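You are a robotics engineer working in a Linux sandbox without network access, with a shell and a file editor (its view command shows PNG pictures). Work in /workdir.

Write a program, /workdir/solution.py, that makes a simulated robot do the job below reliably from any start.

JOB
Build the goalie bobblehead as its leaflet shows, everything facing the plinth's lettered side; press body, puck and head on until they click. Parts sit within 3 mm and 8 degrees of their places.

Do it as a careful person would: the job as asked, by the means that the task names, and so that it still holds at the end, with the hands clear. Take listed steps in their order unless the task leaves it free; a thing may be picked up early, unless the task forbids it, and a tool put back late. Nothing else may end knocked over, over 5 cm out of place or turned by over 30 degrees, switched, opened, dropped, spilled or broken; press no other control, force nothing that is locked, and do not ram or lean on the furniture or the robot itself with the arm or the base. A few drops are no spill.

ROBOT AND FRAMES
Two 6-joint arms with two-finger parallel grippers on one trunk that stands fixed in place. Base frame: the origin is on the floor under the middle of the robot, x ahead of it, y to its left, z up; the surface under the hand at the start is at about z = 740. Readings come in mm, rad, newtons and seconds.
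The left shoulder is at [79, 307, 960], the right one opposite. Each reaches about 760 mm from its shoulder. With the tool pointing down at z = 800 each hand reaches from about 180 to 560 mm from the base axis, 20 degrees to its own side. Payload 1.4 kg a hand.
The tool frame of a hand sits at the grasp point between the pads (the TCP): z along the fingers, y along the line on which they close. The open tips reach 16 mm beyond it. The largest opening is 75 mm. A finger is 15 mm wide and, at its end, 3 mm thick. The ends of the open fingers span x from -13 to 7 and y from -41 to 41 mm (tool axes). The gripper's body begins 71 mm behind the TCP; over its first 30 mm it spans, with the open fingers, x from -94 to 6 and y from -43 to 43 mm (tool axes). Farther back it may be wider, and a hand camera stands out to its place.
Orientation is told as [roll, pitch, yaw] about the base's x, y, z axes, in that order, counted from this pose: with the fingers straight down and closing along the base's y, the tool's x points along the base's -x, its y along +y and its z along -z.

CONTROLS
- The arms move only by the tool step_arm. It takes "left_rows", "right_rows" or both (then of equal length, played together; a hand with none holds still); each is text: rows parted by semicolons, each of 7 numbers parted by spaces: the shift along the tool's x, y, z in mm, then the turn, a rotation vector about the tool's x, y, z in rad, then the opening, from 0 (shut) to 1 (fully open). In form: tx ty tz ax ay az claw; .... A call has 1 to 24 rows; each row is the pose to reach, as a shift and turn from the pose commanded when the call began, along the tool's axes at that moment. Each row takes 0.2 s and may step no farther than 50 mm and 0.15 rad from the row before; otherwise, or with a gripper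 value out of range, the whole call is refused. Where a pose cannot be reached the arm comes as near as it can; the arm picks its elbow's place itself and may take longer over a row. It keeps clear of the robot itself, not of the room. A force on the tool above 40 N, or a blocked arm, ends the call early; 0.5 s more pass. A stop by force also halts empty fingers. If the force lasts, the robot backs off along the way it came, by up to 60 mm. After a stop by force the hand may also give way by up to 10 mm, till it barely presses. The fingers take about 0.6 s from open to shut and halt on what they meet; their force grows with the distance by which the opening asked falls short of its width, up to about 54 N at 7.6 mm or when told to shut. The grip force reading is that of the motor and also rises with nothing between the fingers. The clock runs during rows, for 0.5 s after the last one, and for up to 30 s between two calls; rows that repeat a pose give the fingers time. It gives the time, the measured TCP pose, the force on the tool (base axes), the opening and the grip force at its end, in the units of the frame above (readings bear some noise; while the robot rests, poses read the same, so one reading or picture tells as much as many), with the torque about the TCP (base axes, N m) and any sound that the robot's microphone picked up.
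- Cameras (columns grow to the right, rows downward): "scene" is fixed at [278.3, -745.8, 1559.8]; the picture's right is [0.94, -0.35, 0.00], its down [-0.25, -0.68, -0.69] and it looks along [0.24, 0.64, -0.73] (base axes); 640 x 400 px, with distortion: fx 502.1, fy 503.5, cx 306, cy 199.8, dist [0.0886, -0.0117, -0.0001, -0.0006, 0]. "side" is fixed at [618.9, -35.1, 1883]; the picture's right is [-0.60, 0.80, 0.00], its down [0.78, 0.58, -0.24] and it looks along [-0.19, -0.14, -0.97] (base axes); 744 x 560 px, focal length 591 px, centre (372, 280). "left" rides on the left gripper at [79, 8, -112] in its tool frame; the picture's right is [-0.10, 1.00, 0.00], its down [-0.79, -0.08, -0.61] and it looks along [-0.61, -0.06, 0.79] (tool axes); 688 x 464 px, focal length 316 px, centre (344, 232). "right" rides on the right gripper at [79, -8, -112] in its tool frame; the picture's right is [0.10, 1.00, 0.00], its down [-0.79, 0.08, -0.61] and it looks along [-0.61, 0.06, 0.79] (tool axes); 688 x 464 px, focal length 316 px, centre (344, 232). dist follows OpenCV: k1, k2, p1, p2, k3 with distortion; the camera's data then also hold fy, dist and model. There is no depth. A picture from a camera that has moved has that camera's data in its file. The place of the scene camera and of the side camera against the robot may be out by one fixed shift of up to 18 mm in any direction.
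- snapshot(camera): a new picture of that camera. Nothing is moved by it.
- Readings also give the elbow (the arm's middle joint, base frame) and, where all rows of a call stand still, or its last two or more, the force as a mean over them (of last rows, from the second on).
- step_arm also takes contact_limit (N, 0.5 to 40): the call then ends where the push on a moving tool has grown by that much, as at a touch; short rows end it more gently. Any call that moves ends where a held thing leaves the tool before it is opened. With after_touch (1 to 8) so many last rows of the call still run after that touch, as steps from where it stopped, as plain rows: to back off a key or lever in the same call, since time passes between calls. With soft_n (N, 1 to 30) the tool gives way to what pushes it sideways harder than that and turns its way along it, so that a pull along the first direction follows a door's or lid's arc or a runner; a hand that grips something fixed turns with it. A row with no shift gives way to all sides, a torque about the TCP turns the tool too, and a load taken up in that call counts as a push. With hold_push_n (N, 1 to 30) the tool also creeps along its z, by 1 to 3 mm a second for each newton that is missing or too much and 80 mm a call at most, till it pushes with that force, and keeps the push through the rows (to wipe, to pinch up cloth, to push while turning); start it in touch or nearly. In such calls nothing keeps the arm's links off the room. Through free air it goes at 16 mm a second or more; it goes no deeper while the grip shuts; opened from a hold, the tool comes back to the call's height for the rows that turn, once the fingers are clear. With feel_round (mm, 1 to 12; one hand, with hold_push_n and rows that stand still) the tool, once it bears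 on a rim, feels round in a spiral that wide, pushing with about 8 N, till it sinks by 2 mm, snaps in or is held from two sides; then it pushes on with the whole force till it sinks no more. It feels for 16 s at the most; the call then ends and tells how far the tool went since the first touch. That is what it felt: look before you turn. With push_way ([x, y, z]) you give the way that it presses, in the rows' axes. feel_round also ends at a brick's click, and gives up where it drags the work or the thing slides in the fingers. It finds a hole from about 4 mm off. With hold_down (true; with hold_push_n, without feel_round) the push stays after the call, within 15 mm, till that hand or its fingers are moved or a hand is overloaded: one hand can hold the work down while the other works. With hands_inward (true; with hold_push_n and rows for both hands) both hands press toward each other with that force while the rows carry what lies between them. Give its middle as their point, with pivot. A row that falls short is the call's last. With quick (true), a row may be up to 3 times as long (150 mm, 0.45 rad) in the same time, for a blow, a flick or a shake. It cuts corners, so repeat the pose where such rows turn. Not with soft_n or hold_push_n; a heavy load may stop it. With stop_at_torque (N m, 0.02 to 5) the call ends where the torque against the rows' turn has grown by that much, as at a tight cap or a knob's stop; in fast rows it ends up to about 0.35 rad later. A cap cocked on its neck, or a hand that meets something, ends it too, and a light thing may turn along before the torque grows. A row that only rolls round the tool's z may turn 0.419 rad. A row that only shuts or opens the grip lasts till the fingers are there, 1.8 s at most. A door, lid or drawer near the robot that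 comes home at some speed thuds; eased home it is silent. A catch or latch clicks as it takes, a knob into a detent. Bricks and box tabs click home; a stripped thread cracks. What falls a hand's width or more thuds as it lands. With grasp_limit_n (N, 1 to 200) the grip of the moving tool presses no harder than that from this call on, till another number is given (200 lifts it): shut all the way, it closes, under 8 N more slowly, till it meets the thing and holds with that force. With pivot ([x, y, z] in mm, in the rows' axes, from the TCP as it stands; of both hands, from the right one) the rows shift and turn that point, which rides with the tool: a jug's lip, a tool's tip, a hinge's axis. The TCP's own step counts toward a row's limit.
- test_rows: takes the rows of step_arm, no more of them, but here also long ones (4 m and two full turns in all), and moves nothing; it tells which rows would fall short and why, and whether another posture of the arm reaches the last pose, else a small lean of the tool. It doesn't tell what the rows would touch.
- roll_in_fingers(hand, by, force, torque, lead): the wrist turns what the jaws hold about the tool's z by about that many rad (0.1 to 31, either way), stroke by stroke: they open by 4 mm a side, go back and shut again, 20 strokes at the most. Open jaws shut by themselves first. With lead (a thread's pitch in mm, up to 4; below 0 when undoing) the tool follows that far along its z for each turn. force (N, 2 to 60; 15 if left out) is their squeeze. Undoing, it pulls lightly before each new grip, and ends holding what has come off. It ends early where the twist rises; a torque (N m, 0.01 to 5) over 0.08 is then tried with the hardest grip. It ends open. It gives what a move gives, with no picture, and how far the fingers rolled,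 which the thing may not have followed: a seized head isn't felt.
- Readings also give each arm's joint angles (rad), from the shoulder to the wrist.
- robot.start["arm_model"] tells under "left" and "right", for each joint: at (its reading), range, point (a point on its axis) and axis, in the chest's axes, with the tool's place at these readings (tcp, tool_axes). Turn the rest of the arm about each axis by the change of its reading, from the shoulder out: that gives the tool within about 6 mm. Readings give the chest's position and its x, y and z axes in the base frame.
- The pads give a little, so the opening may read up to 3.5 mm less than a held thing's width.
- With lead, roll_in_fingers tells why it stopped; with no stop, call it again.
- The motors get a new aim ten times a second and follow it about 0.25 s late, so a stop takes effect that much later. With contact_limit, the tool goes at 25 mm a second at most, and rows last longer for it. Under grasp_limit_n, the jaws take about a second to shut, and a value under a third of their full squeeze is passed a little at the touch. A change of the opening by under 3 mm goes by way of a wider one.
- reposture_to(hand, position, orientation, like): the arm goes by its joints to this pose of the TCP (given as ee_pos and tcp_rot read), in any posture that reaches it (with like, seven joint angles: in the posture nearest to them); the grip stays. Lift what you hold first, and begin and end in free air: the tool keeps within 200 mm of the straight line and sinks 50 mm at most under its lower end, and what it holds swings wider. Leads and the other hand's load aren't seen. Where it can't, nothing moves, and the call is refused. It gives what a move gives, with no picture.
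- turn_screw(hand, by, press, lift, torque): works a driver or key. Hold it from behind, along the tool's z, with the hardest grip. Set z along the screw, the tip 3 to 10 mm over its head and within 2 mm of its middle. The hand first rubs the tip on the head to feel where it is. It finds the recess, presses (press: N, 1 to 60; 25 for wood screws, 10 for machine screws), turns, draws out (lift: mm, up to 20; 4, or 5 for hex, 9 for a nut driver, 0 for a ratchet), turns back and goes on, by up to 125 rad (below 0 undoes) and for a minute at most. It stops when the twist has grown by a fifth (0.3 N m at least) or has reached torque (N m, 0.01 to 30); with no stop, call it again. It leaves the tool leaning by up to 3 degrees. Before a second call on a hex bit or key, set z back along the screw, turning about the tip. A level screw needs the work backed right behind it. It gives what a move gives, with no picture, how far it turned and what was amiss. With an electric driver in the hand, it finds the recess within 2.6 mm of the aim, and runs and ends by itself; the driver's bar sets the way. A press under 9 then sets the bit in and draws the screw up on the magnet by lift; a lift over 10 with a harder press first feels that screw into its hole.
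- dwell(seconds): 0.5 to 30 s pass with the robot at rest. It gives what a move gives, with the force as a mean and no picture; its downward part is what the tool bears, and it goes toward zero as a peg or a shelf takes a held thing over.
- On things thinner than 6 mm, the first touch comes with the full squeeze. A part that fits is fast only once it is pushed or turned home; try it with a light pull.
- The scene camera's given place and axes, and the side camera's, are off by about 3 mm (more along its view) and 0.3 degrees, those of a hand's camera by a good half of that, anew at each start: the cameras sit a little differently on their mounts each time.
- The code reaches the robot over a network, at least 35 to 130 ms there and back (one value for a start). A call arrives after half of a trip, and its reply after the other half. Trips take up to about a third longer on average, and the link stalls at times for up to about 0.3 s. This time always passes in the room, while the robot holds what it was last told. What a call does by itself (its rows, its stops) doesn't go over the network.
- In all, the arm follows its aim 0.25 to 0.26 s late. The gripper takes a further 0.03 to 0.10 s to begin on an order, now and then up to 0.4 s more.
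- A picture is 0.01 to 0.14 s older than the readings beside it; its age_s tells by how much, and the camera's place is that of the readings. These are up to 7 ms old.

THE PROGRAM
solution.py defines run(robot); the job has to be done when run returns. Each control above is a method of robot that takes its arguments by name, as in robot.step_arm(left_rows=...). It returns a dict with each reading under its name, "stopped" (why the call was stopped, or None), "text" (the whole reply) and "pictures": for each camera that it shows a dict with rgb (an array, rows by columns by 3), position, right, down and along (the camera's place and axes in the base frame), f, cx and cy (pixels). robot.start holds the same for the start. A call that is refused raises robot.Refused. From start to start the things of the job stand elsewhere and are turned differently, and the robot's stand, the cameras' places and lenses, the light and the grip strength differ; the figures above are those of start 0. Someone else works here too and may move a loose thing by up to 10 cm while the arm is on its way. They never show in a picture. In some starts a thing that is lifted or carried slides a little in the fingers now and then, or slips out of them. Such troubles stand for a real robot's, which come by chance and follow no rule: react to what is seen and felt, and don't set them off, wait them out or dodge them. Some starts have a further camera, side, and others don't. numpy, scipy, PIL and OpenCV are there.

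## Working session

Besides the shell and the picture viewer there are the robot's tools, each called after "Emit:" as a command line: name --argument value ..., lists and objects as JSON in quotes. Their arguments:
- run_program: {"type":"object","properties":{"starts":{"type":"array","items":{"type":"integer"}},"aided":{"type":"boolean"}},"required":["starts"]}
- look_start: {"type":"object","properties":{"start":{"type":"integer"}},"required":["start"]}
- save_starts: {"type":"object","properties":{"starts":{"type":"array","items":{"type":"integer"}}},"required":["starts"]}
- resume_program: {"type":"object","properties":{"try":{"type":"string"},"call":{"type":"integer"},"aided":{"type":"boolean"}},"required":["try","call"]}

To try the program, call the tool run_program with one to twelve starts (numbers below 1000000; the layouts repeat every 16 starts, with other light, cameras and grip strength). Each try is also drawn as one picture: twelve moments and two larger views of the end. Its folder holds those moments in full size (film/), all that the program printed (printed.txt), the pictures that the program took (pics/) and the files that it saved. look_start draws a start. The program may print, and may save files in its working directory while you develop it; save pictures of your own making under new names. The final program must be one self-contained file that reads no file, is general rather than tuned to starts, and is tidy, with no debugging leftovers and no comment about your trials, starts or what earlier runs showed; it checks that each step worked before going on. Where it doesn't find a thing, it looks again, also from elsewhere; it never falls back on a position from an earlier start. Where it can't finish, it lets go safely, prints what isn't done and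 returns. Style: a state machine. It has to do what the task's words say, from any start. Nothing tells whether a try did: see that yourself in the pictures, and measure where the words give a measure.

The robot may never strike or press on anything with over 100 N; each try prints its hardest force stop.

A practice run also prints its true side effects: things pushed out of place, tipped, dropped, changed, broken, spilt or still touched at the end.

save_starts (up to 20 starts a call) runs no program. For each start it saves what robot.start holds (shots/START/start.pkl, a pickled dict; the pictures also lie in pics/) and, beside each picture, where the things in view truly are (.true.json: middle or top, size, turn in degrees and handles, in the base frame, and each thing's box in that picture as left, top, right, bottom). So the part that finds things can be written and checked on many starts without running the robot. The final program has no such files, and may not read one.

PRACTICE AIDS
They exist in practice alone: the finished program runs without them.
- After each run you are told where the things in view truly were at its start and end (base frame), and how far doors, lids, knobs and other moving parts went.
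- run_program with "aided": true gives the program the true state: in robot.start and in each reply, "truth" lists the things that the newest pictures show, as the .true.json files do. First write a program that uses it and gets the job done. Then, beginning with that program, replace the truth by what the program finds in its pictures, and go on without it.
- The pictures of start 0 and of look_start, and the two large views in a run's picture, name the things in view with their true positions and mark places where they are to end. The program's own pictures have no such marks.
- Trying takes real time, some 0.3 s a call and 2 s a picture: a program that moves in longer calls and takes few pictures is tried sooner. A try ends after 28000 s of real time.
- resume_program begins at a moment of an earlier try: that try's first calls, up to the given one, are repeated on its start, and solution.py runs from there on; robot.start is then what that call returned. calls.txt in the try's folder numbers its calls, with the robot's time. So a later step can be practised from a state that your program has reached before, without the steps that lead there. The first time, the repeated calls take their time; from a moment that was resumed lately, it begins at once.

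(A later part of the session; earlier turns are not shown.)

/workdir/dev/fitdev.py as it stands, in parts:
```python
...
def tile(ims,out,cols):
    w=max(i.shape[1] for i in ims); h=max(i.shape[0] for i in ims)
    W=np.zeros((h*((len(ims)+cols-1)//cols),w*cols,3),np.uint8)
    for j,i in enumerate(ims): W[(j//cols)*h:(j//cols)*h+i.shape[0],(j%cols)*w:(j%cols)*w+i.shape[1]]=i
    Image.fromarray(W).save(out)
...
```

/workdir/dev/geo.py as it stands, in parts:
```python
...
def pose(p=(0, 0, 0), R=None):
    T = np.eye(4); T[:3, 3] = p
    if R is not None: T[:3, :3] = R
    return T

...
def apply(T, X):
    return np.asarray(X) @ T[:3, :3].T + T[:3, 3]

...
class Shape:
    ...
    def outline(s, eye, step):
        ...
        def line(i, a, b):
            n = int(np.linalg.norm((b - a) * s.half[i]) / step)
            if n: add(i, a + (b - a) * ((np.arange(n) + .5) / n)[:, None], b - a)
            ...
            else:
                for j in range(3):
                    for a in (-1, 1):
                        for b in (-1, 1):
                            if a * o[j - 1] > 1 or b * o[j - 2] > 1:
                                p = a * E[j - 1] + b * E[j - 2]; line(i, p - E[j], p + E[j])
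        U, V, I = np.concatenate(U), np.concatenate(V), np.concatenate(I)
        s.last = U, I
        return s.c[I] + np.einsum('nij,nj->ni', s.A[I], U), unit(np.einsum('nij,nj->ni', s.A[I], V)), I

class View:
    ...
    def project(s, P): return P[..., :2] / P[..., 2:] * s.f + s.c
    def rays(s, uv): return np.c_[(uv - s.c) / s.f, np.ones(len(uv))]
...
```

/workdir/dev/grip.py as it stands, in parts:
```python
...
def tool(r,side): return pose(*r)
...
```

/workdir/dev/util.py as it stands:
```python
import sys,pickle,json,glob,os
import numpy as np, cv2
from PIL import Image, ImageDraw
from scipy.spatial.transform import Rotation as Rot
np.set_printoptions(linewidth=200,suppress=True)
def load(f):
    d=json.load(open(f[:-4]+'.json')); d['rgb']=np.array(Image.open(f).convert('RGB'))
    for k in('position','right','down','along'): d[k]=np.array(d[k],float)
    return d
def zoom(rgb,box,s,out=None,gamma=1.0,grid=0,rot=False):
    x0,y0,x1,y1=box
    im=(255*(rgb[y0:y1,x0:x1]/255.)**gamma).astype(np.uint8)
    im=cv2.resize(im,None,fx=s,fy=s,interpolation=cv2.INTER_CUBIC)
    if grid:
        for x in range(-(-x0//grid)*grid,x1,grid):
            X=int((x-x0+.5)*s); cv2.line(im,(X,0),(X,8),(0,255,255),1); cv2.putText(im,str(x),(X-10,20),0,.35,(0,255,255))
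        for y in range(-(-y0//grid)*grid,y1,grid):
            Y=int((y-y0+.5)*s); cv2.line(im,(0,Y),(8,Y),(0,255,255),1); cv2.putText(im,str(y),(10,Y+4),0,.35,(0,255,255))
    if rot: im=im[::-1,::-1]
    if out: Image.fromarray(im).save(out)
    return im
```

View /tmp/m1.png

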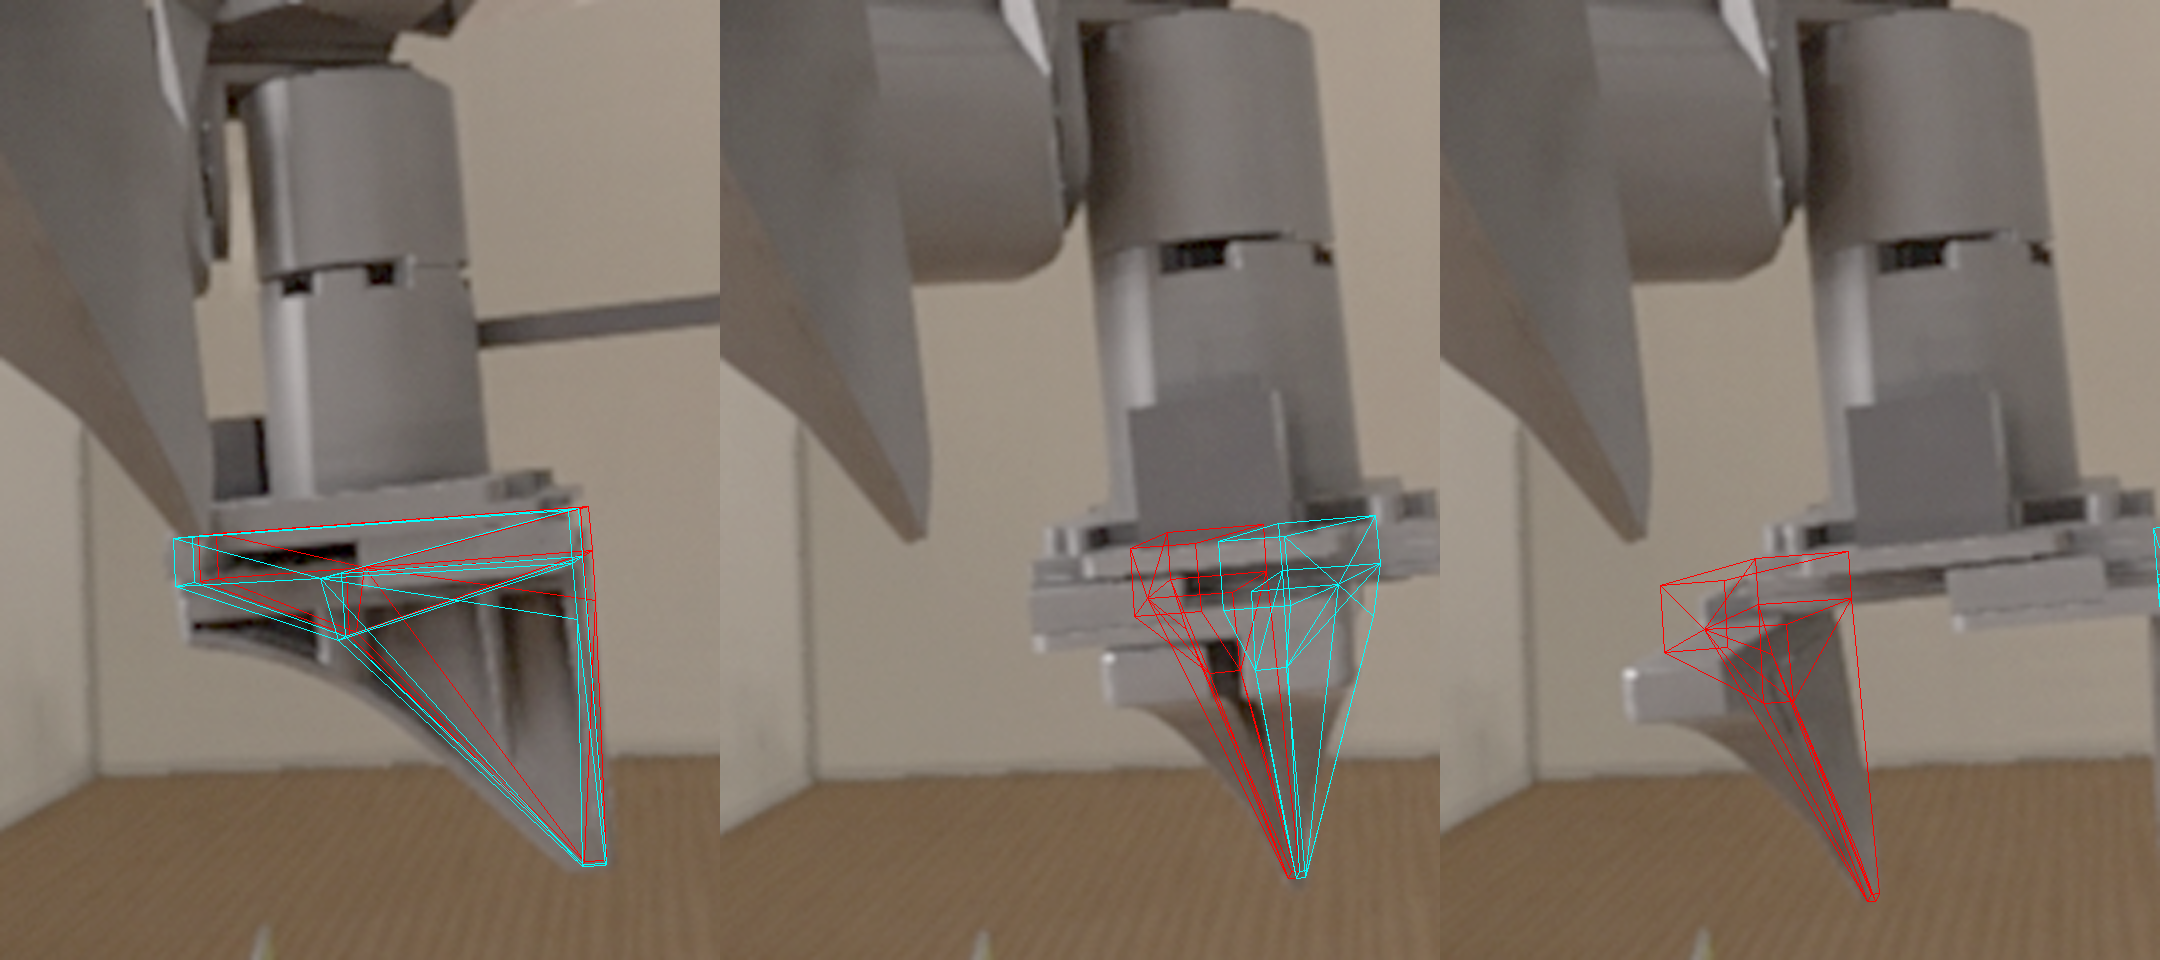

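View /tmp/m2.png

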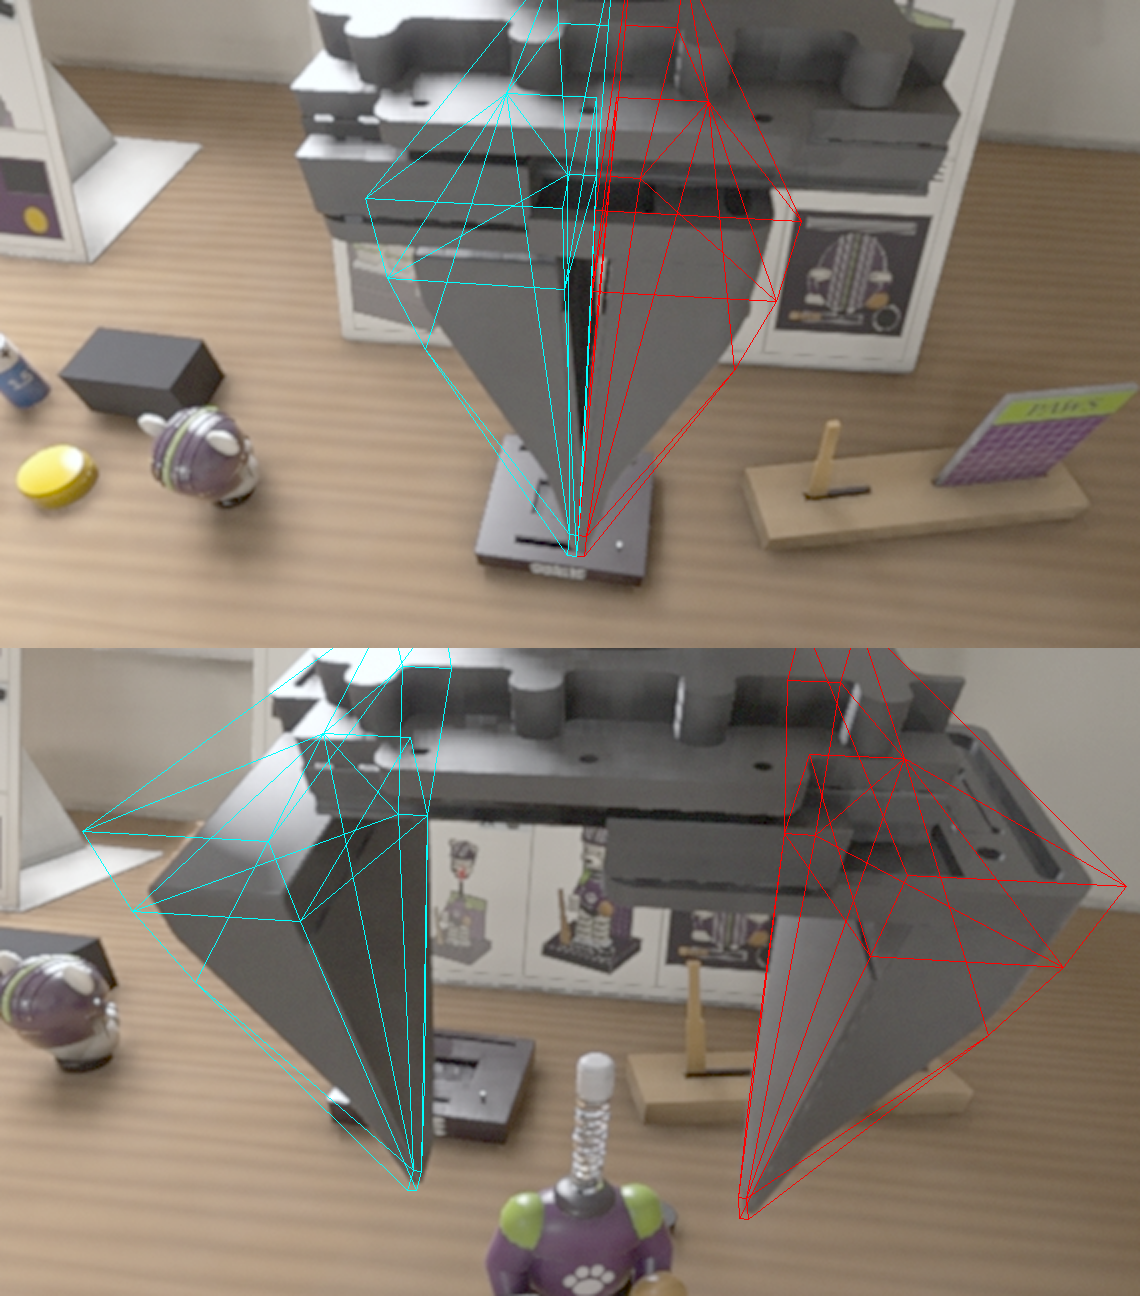

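```bash
cd /workdir && cat > /tmp/a.py <<'E'
import sys; sys.path.insert(0,'/workdir/dev')
from fitdev import *
R0=np.diag([-1.,1,-1]); ims=[]
for s in range(16):
    st=pickle.load(open(f'shots/{s}/start.pkl','rb')); side='right'
    v=View(st['pictures'][side]); T=inv(pose(st[side+'_ee_pos'],Rot.from_euler('xyz',st[side+'_tcp_rot']).as_matrix()@R0))@v.T
    print(s,T[:3,3].round(1),Rot.from_matrix(T[:3,:3]).as_euler('ZYX',degrees=True).round(2),v.f,v.c,st[side+'_width'])
    box=(400,180,460,240); im=zoom(v.rgb,box,5,gamma=.5).copy()
    u=(v.project(apply(inv(T),[4,37.5+1,16]))-box[:2]+.5)*5; cv2.circle(im,tuple(u.astype(int)),3,(0,255,255),-1); cv2.line(im,(0,95),(300,95),(255,0,0));cv2.line(im,(125,0),(125,300),(255,0,0)); ims.append(im[:200,:240])
tile(ims,'/tmp/m1.png',8)
E
python3 /tmp/a.py
```

```text
0 [  77.8   -8.  -112.2] [ 84.43   0.06 -37.78] 316.1 [343.5 231.5] 74.9
1 [  79.1   -6.6 -112.5] [ 84.44  -0.02 -37.9 ] 316.1 [343.5 231.5] 74.9
2 [  78.5   -9.1 -112. ] [ 84.37  -0.11 -37.71] 316.1 [343.5 231.5] 74.9
3 [  79.7   -8.2 -112.8] [ 84.42   0.04 -37.7 ] 316.1 [343.5 231.5] 75.1
4 [  80.5   -8.2 -112.3] [ 84.42   0.09 -37.76] 316.1 [343.5 231.5] 74.9
5 [  78.9   -6.3 -112.4] [ 84.38   0.07 -37.8 ] 316.1 [343.5 231.5] 74.7
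6 [  79.8   -8.1 -112.3] [ 84.43  -0.02 -37.67] 316.1 [343.5 231.5] 75.0
7 [  79.8   -7.2 -112.4] [ 84.49  -0.02 -37.7 ] 316.1 [343.5 231.5] 75.0
8 [  79.    -6.6 -112.2] [ 84.47   0.04 -37.69] 316.1 [343.5 231.5] 75.0
9 [  79.    -9.1 -112.4] [ 84.45   0.08 -37.68] 316.1 [343.5 231.5] 74.9
10 [  79.6   -6.5 -112.2] [ 84.38  -0.01 -37.76] 316.1 [343.5 231.5] 74.9
11 [  78.4   -7.  -112.3] [ 84.34  -0.03 -37.76] 316.1 [343.5 231.5] 75.0
12 [  78.7   -9.  -112.4] [ 84.45  -0.06 -37.79] 316.1 [343.5 231.5] 75.2
13 [  80.    -8.2 -112.3] [ 84.38   0.15 -37.73] 316.1 [343.5 231.5] 74.8
14 [  79.4   -6.4 -112.3] [ 84.47   0.08 -37.88] 316.1 [343.5 231.5] 75.0
15 [  79.4   -9.  -112.4] [ 84.48  -0.   -37.81] 316.1 [343.5 231.5] 74.9
```

View /tmp/m1.png

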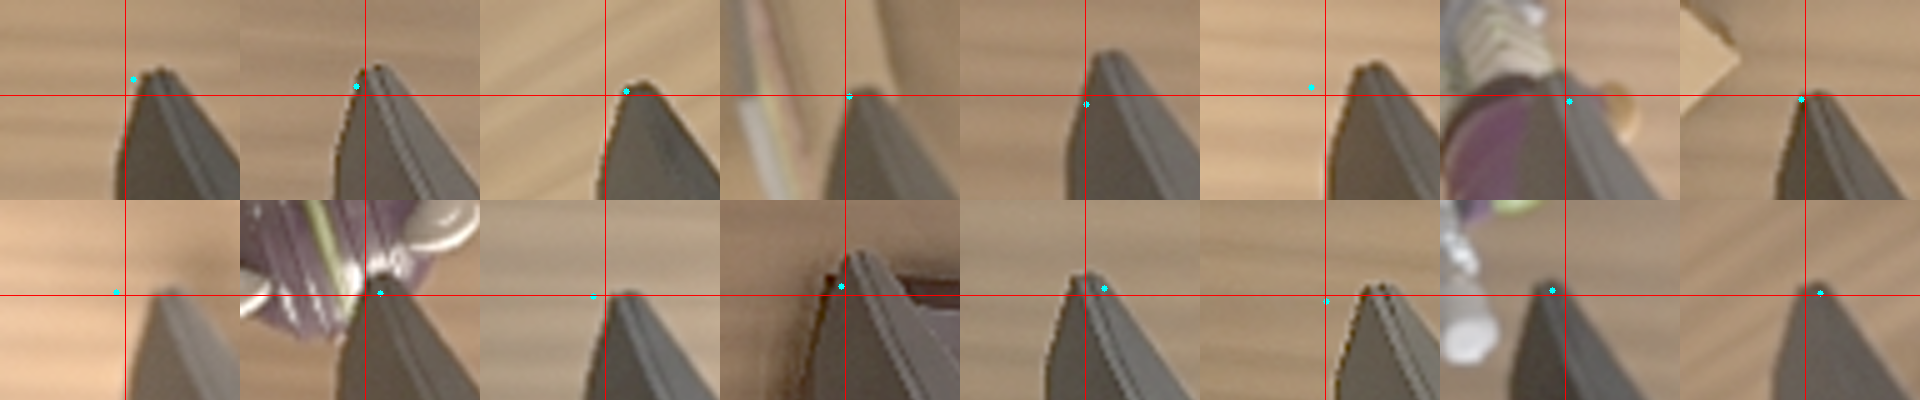

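```bash
cd /workdir && cat > /tmp/a.py <<'E'
import sys; sys.path.insert(0,'/workdir/dev')
from fitdev import *
ims=[]
for run,idx in(('006_start14',(17,18,21,23)),('006_start9',(9,11,13,16))):
  st,log=pickle.load(open(f'runs/{run}/log.pkl','rb'))
  for i in idx:
    l=log[i]; v=View(l['pic']); nm={'stick':'goalie stick','backdrop':'backdrop board'}[l['tag'][0]]
    t=[t for t in st['truth'] if t['name']==nm][0]; u=v.project(apply(inv(v.T),t['centre'])).astype(int)
    box=(u[0]-85,max(0,u[1]-95),u[0]+85,max(0,u[1]-95)+200); ims.append(zoom(v.rgb,box,3,gamma=.55)[::-1,::-1]); print(l['tag'],t)
tile(ims,'/tmp/m1.png',4)
E
python3 /tmp/a.py
```

```text
('stick', 0, 25) {'name': 'goalie stick', 'centre': [534.0, -255.0, 787.0], 'size': [51.0, 4.0, 80.0], 'yaw': -75.0, 'tilt': 0, 'foot_top_z': [747.0, 827.0]}
('stick', 0, 50) {'name': 'goalie stick', 'centre': [534.0, -255.0, 787.0], 'size': [51.0, 4.0, 80.0], 'yaw': -75.0, 'tilt': 0, 'foot_top_z': [747.0, 827.0]}
('backdrop', 0, 25) {'name': 'backdrop board', 'centre': [561.0, -355.0, 791.0], 'size': [72.0, 4.0, 90.0], 'yaw': -75.0, 'tilt': 0, 'foot_top_z': [746.0, 836.0]}
('backdrop', 40, 40) {'name': 'backdrop board', 'centre': [561.0, -355.0, 791.0], 'size': [72.0, 4.0, 90.0], 'yaw': -75.0, 'tilt': 0, 'foot_top_z': [746.0, 836.0]}
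('stick', 0, 50) {'name': 'goalie stick', 'centre': [562.0, -421.0, 787.0], 'size': [51.0, 4.0, 80.0], 'yaw': -99.0, 'tilt': 0, 'foot_top_z': [747.0, 827.0]}
('stick', -40, 40) {'name': 'goalie stick', 'centre': [562.0, -421.0, 787.0], 'size': [51.0, 4.0, 80.0], 'yaw': -99.0, 'tilt': 0, 'foot_top_z': [747.0, 827.0]}
('backdrop', 0, 50) {'name': 'backdrop board', 'centre': [546.0, -523.0, 791.0], 'size': [72.0, 4.0, 90.0], 'yaw': -99.0, 'tilt': 0, 'foot_top_z': [746.0, 836.0]}Traceback (most recent call last):
  File "/tmp/a.py", line 7, in <module>
    l=log[i]; v=View(l['pic']); nm={'stick':'goalie stick','backdrop':'backdrop board'}[l['tag'][0]]
      ~~~^^^
IndexError: list index out of range
```

View /tmp/m1.png

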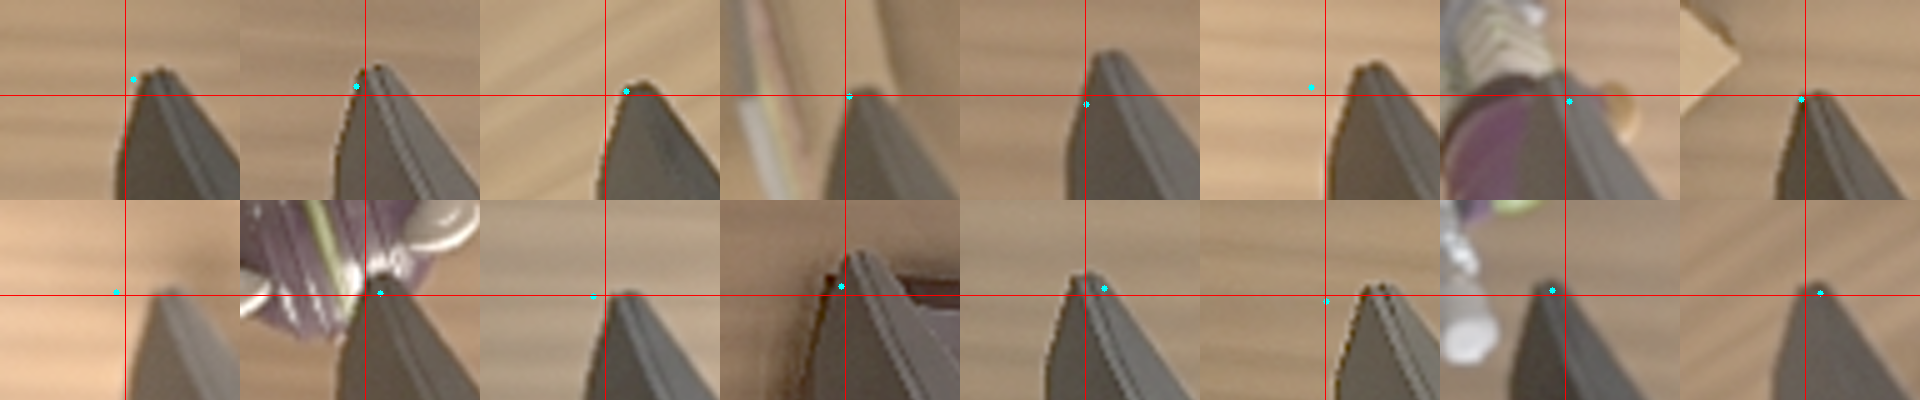

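```bash
cd /workdir && sed -i 's/(9,11,13,16)/(9,11,13,15)/; s/; print(l\[.tag.\],t)//' /tmp/a.py && python3 /tmp/a.py
```

```text
(no output)
```

View /tmp/m1.png

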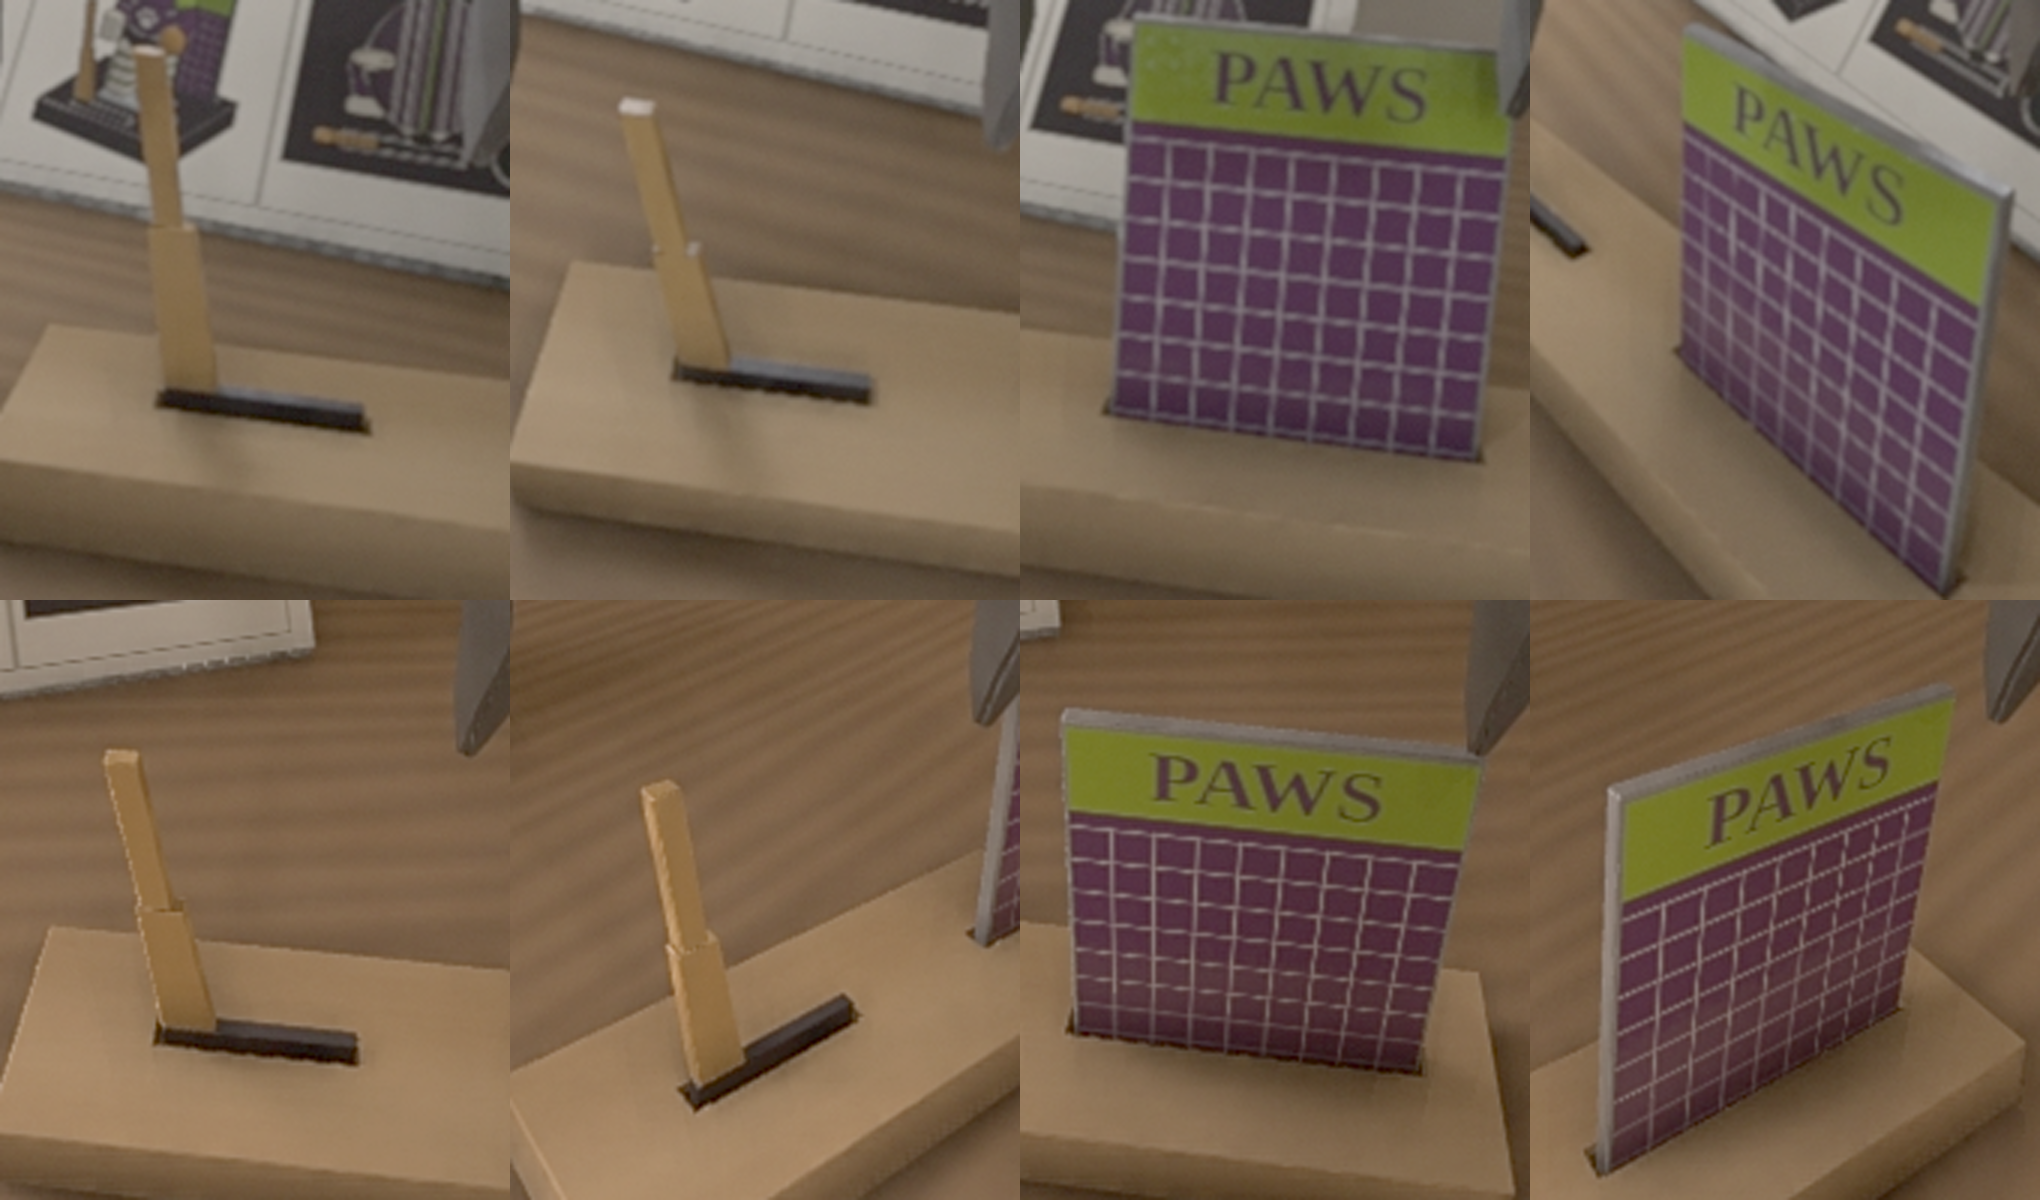

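```bash
mkdir -p /workdir/src && cd /workdir && cat > src/a_geo.py <<'E'
"""Builds the goalie bobblehead: backdrop, body, stick, puck and head, in the leaflet's order.

The hand cameras fit solid models of the parts to their pictures. A Kalman filter joins these
fits with the arms' readings, so it knows the parts, the grips and the arms' own errors together.
A state machine plans a grip for each part, steers it over its seat by sight and presses it home.
Lengths are in mm, angles in rad. A part's x runs to its viewer's right, y to its back, z up.
"""
import copy
import itertools
from collections import namedtuple

import cv2
import numpy as np
from scipy.spatial.transform import Rotation

TABLE = 740.0
UP = np.array([0.0, 0.0, 1.0])


class Trouble(Exception):
    """A step did not work."""


# ---------------------------------------------------------------- poses

def unit(v):
    return v / np.maximum(np.linalg.norm(v, axis=-1, keepdims=True), 1e-12)


def shift(x=0.0, y=0.0, z=0.0):
    x, y, z = np.broadcast_arrays(x, y, z)
    T = np.tile(np.eye(4), x.shape + (1, 1))
    T[..., :3, 3] = np.stack([x, y, z], -1)
    return T


def turn(axis, angle):
    i, j = {'x': (1, 2), 'y': (2, 0), 'z': (0, 1)}[axis]
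    T = np.tile(np.eye(4), np.shape(angle) + (1, 1))
    T[..., i, i] = T[..., j, j] = np.cos(angle)
    T[..., j, i] = np.sin(angle)
    T[..., i, j] = -np.sin(angle)
    return T


def pose(position, rotation):
    T = shift(*position)
    T[:3, :3] = Rotation.from_matrix(rotation).as_matrix()
    return T


def inv(T):
    return np.linalg.inv(T)


def apply(T, points):
    return np.asarray(points, float) @ np.swapaxes(T[..., :3, :3], -1, -2) + (
        T[:3, 3] if T.ndim == 2 else T[..., None, :3, 3])


def twist(v):
    return pose(v[:3], Rotation.from_rotvec(v[3:]).as_matrix())


def untwist(T):
    return np.r_[T[:3, 3], Rotation.from_matrix(T[:3, :3]).as_rotvec()]


def adjoint(T):
    """Turns a small motion told in the frame T into the same motion told in T's parent frame."""
    R = T[:3, :3]
    return np.block([[R, np.cross(T[:3, 3], R.T).T], [np.zeros((3, 3)), R]])


def heading(T):
    return np.arctan2(T[..., 1, 0], T[..., 0, 0])


def wrap(angle):
    return (angle + np.pi) % (2 * np.pi) - np.pi


def stand(x, y, yaw):
    return shift(x, y, TABLE) @ turn('z', yaw)


FINGERS_DOWN = turn('y', np.pi)

# ---------------------------------------------------------------- solids

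Solid = namedtuple('Solid', 'round paint centre half axes')


def ball(paint, centre, radii):
    return [Solid(3, paint, centre, np.ones(3) * radii, np.eye(3))]


def box(paint, centre, half, lean=0.0):
    return [Solid(0, paint, centre, half, turn('y', lean)[:3, :3])]


def rod(paint, a, b, radius):
    a, b = np.array(a, float), np.array(b, float)
    z = unit(b - a)
    x = unit(np.cross([0.31, 0.73, 0.11], z))
    half = (radius, radius, np.linalg.norm(b - a) / 2)
    return [Solid(2, paint, (a + b) / 2, half, np.c_[x, np.cross(z, x), z])]


class Shape:
    """A union of boxes, cylinders and ellipsoids, which are round along 0, 2 or 3 of their axes."""

    def __init__(self, solids):
        self.round, self.paint, self.centre, self.half, self.axes = map(np.array, zip(*solids))
        self.scale = self.axes * self.half[:, None, :]
        self.unscale = inv(self.scale)
        self.radius = np.where(self.round == 3, self.half.max(1), np.linalg.norm(self.half, axis=1))
        extent = np.abs(self.scale).sum(2)
        self.low, self.high = (self.centre - extent).min(0), (self.centre + extent).max(0)
        self.middle = (self.low + self.high) / 2

    def cast(self, eye, rays):
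        """Each ray's nearest hit: how far along the ray (inf for none), which solid, which face."""
        depth = np.full(len(rays), np.inf)
        solid, face = np.full(len(rays), -1), np.zeros(len(rays), int)
        to = self.centre - eye
        near = (to @ unit(rays).T) ** 2 > ((to ** 2).sum(1) - self.radius ** 2)[:, None]
        for i in np.flatnonzero(near.any(1)):
            k, m = np.flatnonzero(near[i]), self.round[i]
            o, d = self.unscale[i] @ -to[i], rays[k] @ self.unscale[i].T
            enter, leave = np.full(len(k), -np.inf), np.full(len(k), np.inf)
            side = np.zeros(len(k), int)
            with np.errstate(divide='ignore', invalid='ignore'):
                if m:
                    a, b = (d[:, :m] ** 2).sum(1), d[:, :m] @ o[:m]
                    root = np.sqrt(b * b - a * (o[:m] @ o[:m] - 1))
                    enter, leave = (-b - root) / a, (-b + root) / a
                for j in range(m, 3):
                    t = (-1 - o[j]) / d[:, j], (1 - o[j]) / d[:, j]
                    side[np.minimum(*t) > enter] = j + 1
                    enter, leave = np.maximum(enter, np.minimum(*t)), np.minimum(leave, np.maximum(*t))
                hit = (enter <= leave) & (enter > 0) & (enter < depth[k])
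            depth[k[hit]], solid[k[hit]], face[k[hit]] = enter[hit], i, side[hit]
        return depth, solid, face

    def rims(self, eye, step):
        """Points about `step` apart on each solid's rim as the eye sees it: places, tangents, solids."""
        pieces, axis = [], np.eye(3)

        def line(i, middle, half):
            n = int(2 * np.linalg.norm(half * self.half[i]) / step)
            t = (2 * np.arange(n)[:, None] + 1 - n) / max(n, 1)
            pieces.append((middle + t * half, np.tile(half, (n, 1)), np.full(n, i)))

        def ring(i, middle, x, y):
            n = max(6, int(np.pi * np.linalg.norm(np.array([x, y]) * self.half[i], axis=1).sum() / step))
            t = np.arange(n)[:, None] * 2 * np.pi / n
            pieces.append((middle + x * np.cos(t) + y * np.sin(t), y * np.cos(t) - x * np.sin(t), np.full(n, i)))

        for i, m in enumerate(self.round):
            o = self.unscale[i] @ (eye - self.centre[i])
            if m == 0:
                for j, a, b in itertools.product(range(3), (-1, 1), (-1, 1)):
                    if a * o[j - 1] > 1 or b * o[j - 2] > 1:
                        line(i, a * axis[j - 1] + b * axis[j - 2], axis[j])
                continue
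            o[m:] = 0
            square = max(o @ o, 1.0)
            x = np.sqrt(1 - 1 / square) * unit(np.cross(o, UP if m == 2 else [0.3, 0.5, 0.8]))
            if m == 3:
                ring(i, o / square, x, np.cross(unit(o), x))
                continue
            for side in (-1, 1):
                ring(i, side * UP, axis[0], axis[1])
                line(i, o / square + side * x, UP)
        place, tangent, solid = map(np.concatenate, zip(*pieces))
        scale = self.scale[solid]
        return (self.centre[solid] + np.einsum('nij,nj->ni', scale, place),
                unit(np.einsum('nij,nj->ni', scale, tangent)), solid)

    def distance(self, points, exact_within=30.0):
        """Signed distance to the surface; far off, the distance to the bounding box."""
        gap = np.linalg.norm(np.maximum(np.maximum(self.low - points, points - self.high), 0), axis=-1)
        near = gap < exact_within
        p, least = points[near], np.inf
        for m, centre, half, axes in zip(self.round, self.centre, self.half, self.axes) if len(p) else ():
            v = (p - centre) @ axes + 1e-9
            if m == 3:
                k = np.linalg.norm(v / half, axis=1)
                d = k * (k - 1) / np.linalg.norm(v / half ** 2, axis=1)
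            else:
                v = np.c_[np.hypot(v[:, 0], v[:, 1]), np.abs(v[:, 2])] - half[1:] if m else np.abs(v) - half
                d = np.linalg.norm(np.maximum(v, 0), axis=1) + np.minimum(v.max(1), 0)
            least = np.minimum(least, d)
        gap[near] = least
        return gap


E
cat > src/e_kin.py <<'E'
# ---------------------------------------------------------------- the arms' build

def beads(a, b, first, last=None):
    """A row of overlapping spheres (x, y, z, radius) whose radius runs from first to last."""
    a, b = np.r_[a, first], np.r_[b, last or first]
    spheres, t = [b], 0.0
    while t < 1:
        spheres.append(a + t * (b - a))
        t += max(1.2 * spheres[-1][3], 3.0) / np.linalg.norm(b[:3] - a[:3])
    return np.array(spheres)


WIDEST = 75.0
FINGER = np.vstack([
    beads((5, 1.5, 14.5), (-7, 14, -58), 1.5, 13.5), beads((2, 1.5, 14.5), (-30, 14, -58), 1.5, 13.5),
    beads((-8, 2.5, 3), (-55, 14, -58), 2.5, 13.5), beads((-1, 1.5, 14.5), (-52, 7, -35), 1.5, 6),
    beads((-52, 7, -38), (-86, 10, -52), 7, 8), beads((-7, 14, -58), (-81, 14, -58), 13.5)])
PALM = np.vstack(
    [beads((x, -30, -71), (x, 30, -71), 14) for x in (-7, -25, -44, -63, -81)]
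    + [beads((-45, 0, -105), (-45, 0, -175), 33), beads((-15, 0, -125), (80, 0, -125), 9),
       beads((85, -8, -122), (85, 8, -122), 17)])


def hand_spheres(opening):
    finger = FINGER + [0, opening / 2, 0, 0]
    return np.vstack([finger, finger * [1, -1, 1, 1], PALM])


class Linkage:
    """An arm's kinematics. Joints: azimuth, shoulder, elbow, wrist pitch, wrist yaw, roll."""
    SHOULDER, UPPER, FORE, CRANK, WRIST, OFFSET, TOOL = 20.0, 264.0, 252.24, 0.24017, 74.0, 45.0, 165.5
    LOW = np.array([-2.0, -1.0, 0.1, -1.53, -1.35, -2.05])
    HIGH = np.array([2.0, 2.05, 2.85, 1.53, 1.35, 2.05])

    def __init__(self, base):
        self.base = np.array(base, float)

    def frames(self, q):
        """The frames of the six joints and of the tool."""
        q = np.moveaxis(np.asarray(q, float), -1, 0)
        chain = [shift(*self.base) @ turn('z', q[0]),
                 shift(x=self.SHOULDER) @ turn('y', q[1]),
                 shift(z=self.UPPER) @ turn('y', q[2] - self.CRANK),
                 shift(z=self.FORE) @ turn('y', q[3] + self.CRANK),
                 shift(z=self.WRIST) @ turn('x', q[4]),
                 turn('z', q[5]),
                 shift(self.OFFSET, 0, self.TOOL)]
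        return list(itertools.accumulate(chain, np.matmul))

    def forward(self, q):
        return self.frames(q)[-1]

    def jacobian(self, q):
        """The tool's motion, in its own axes, for a turn of each joint."""
        frames = self.frames(q)
        back = inv(frames[-1])
        return np.array([adjoint(back @ T)[:, 3 + axis] for T, axis in zip(frames, (2, 1, 1, 1, 0, 2))]).T

    def inverse(self, T):
        """Joints for tool poses, and how far they keep from their limits (negative: out of reach)."""
        wrist = (T @ [-self.OFFSET, 0, -self.TOOL, 1])[..., :3] - self.base
        azimuth = np.arctan2(wrist[..., 1], wrist[..., 0])
        R = turn('z', -azimuth) @ T
        pitch = np.arctan2(R[..., 0, 2], R[..., 2, 2]) % (2 * np.pi)
        out = np.hypot(wrist[..., 0], wrist[..., 1]) - self.SHOULDER - self.WRIST * np.sin(pitch)
        rise = wrist[..., 2] - self.WRIST * np.cos(pitch)
        cosine = (out ** 2 + rise ** 2 - self.UPPER ** 2 - self.FORE ** 2) / (2 * self.UPPER * self.FORE)
        bend = np.arccos(np.clip(cosine, -1, 1))
        shoulder = np.arctan2(out, rise) - np.arctan2(self.FORE * np.sin(bend), self.UPPER + self.FORE * np.cos(bend))
        elbow = bend + self.CRANK
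        q = np.stack([azimuth, shoulder, elbow, pitch - shoulder - elbow,
                      -np.arcsin(np.clip(R[..., 1, 2], -1, 1)), np.arctan2(R[..., 1, 0], R[..., 1, 1])], -1)
        return q, np.minimum(np.minimum(q - self.LOW, self.HIGH - q).min(-1), np.where(cosine < 1, bend - 0.15, -1))

    def spheres(self, q, opening):
        """Centres (postures x spheres x 3) and radii of spheres that fill the arm and hand."""
        frames = self.frames(q)
        parts = ((frames[1], beads((0, 0, 90), (0, 0, self.UPPER), 42)),
                 (frames[2], beads((0, 0, 40), (0, 0, self.FORE), 42)),
                 (frames[3], beads((-60, 0, 30), (-60, 0, self.WRIST), 35)),
                 (frames[6], hand_spheres(opening)))
        return (np.concatenate([apply(T, s[:, :3]) for T, s in parts], -2),
                np.concatenate([s[:, 3] for _, s in parts]))


def read_pose(reply, side):
    roll, pitch, yaw = reply[side + '_tcp_rot']
    return shift(*reply[side + '_ee_pos']) @ turn('z', yaw) @ turn('y', pitch) @ turn('x', roll) @ FINGERS_DOWN


E
cat > /tmp/a.py <<'E'
import pickle
exec(open('/workdir/src/a_geo.py').read()+open('/workdir/src/e_kin.py').read())
np.set_printoptions(linewidth=200,suppress=True,precision=4)
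for s in (0,3,5,9):
  st=pickle.load(open(f'/workdir/shots/{s}/start.pkl','rb'))
  for side in('left','right'):
    m=st['arm_model'][side]; L=Linkage(np.array(m['point'][0])*[1,1,0])
    q,ok=L.inverse(pose(m['tcp'],np.array(m['tool_axes']).T)); T=read_pose(st,side)
    print(q,np.array(m['at'])[[0,1,3,4,5,6]]-[0,0,0,0,np.pi/2,0],ok,np.abs(L.forward(L.inverse(T)[0])-T).max().round(6))
J=L.jacobian(q); print(np.abs(np.array([untwist(inv(L.forward(q))@L.forward(q+1e-6*e))*1e6 for e in np.eye(6)]).T-J).max()); print(L.spheres(np.array([q,q]),75)[0].shape)
E
python3 /tmp/a.py
```

```text
[ 0.3592  0.1275  1.7837  1.2411 -0.0018  0.3473] [-0.3602  0.1237  1.7848  1.2437  0.0017 -0.3482] 0.28890572023082783 694.386695
[-0.8053  0.0921  1.5607  1.4917  0.0033 -0.792 ] [-0.8077  0.0901  1.5596  1.4949  0.0033 -0.7945] 0.038287404585374274 758.140811
[-0.8874  0.5262  1.2416  1.3706  0.0121 -0.8716] [ 0.8892  0.5234  1.2425  1.3723 -0.012   0.8735] 0.15944474317352197 707.685847
[-1.0948  0.3741  1.469   1.2873 -0.0031 -1.0781] [-1.0971  0.3718  1.4692  1.2894 -0.0031 -1.0805] 0.24265994643908217 701.90207
[-0.9531  0.6633  1.0236  1.477  -0.008  -0.9365] [0.9549 0.661  1.0245 1.4785 0.008  0.9385] 0.05300212391746073 711.104436
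[-0.0631 -0.1912  1.9317  1.3987 -0.0113 -0.0845] [-0.0637 -0.1948  1.9312  1.4027 -0.0113 -0.085 ] 0.1312907085657884 727.401962
[-0.9011  0.549   1.2002  1.3789 -0.0006 -0.8844] [0.903  0.5465 1.2011 1.3806 0.0007 0.8863] 0.15112820823999384 709.65814
[-0.3254  0.1713  1.7348  1.2341  0.0136 -0.3167] [-0.3264  0.1676  1.7363  1.2366  0.0136 -0.3176] 0.2959043505571506 694.923377
0.00013182673083633745
(2, 194, 3)
```

```bash
cd /workdir; cat > /tmp/a.py <<'E'
import pickle
exec(open('/workdir/src/a_geo.py').read()+open('/workdir/src/e_kin.py').read())
np.set_printoptions(linewidth=200,suppress=True,precision=3)
for side,sg in(('left',-1),('right',1)):
  D=[]
  for s in range(16):
    st=pickle.load(open(f'/workdir/shots/{s}/start.pkl','rb'))
    m=st['arm_model'][side]; L=Linkage(np.array(m['point'][0])*[1,1,0])
    q=(np.array(m['at'])[[0,1,3,4,5,6]]-[0,0,0,0,np.pi/2,0])*[sg,1,1,1,sg,sg]
    T=pose(m['tcp'],np.array(m['tool_axes']).T); F=L.frames(q)
    D.append(np.r_[untwist(inv(F[-1])@T)*[1,1,1,1000,1000,1000],apply(inv(F[2]),m['point'][3]),apply(inv(F[3]),m['point'][4]),apply(inv(F[4]),m['point'][5]),apply(inv(F[5]),m['point'][6]),read_pose(st,side)[:3,3]-m['tcp']])
  print(np.mean(D,0)); print(np.std(D,0))
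E
python3 /tmp/a.py
```

```text
[ -0.99   -0.002   0.788  -0.009  -0.006   0.023   0.007  -0.036  -0.02    0.001  -0.025  -0.002 -39.497  -0.013  -0.006   0.002  -0.008  35.295   0.019  -0.025 960.019]
[0.037 0.026 0.039 0.058 0.06  0.088 0.022 0.022 0.023 0.032 0.03  0.025 0.027 0.035 0.032 0.04  0.03  0.027 0.118 0.083 0.095]
[ -1.012   0.008   0.802  -0.027  -0.017   0.     -0.001   0.027   0.013   0.006   0.017   0.    -39.508   0.002  -0.002  -0.004  -0.002  35.296   0.019  -0.038 960.025]
[0.017 0.039 0.035 0.045 0.077 0.058 0.025 0.025 0.025 0.031 0.031 0.033 0.029 0.044 0.039 0.027 0.035 0.034 0.113 0.111 0.097]
```

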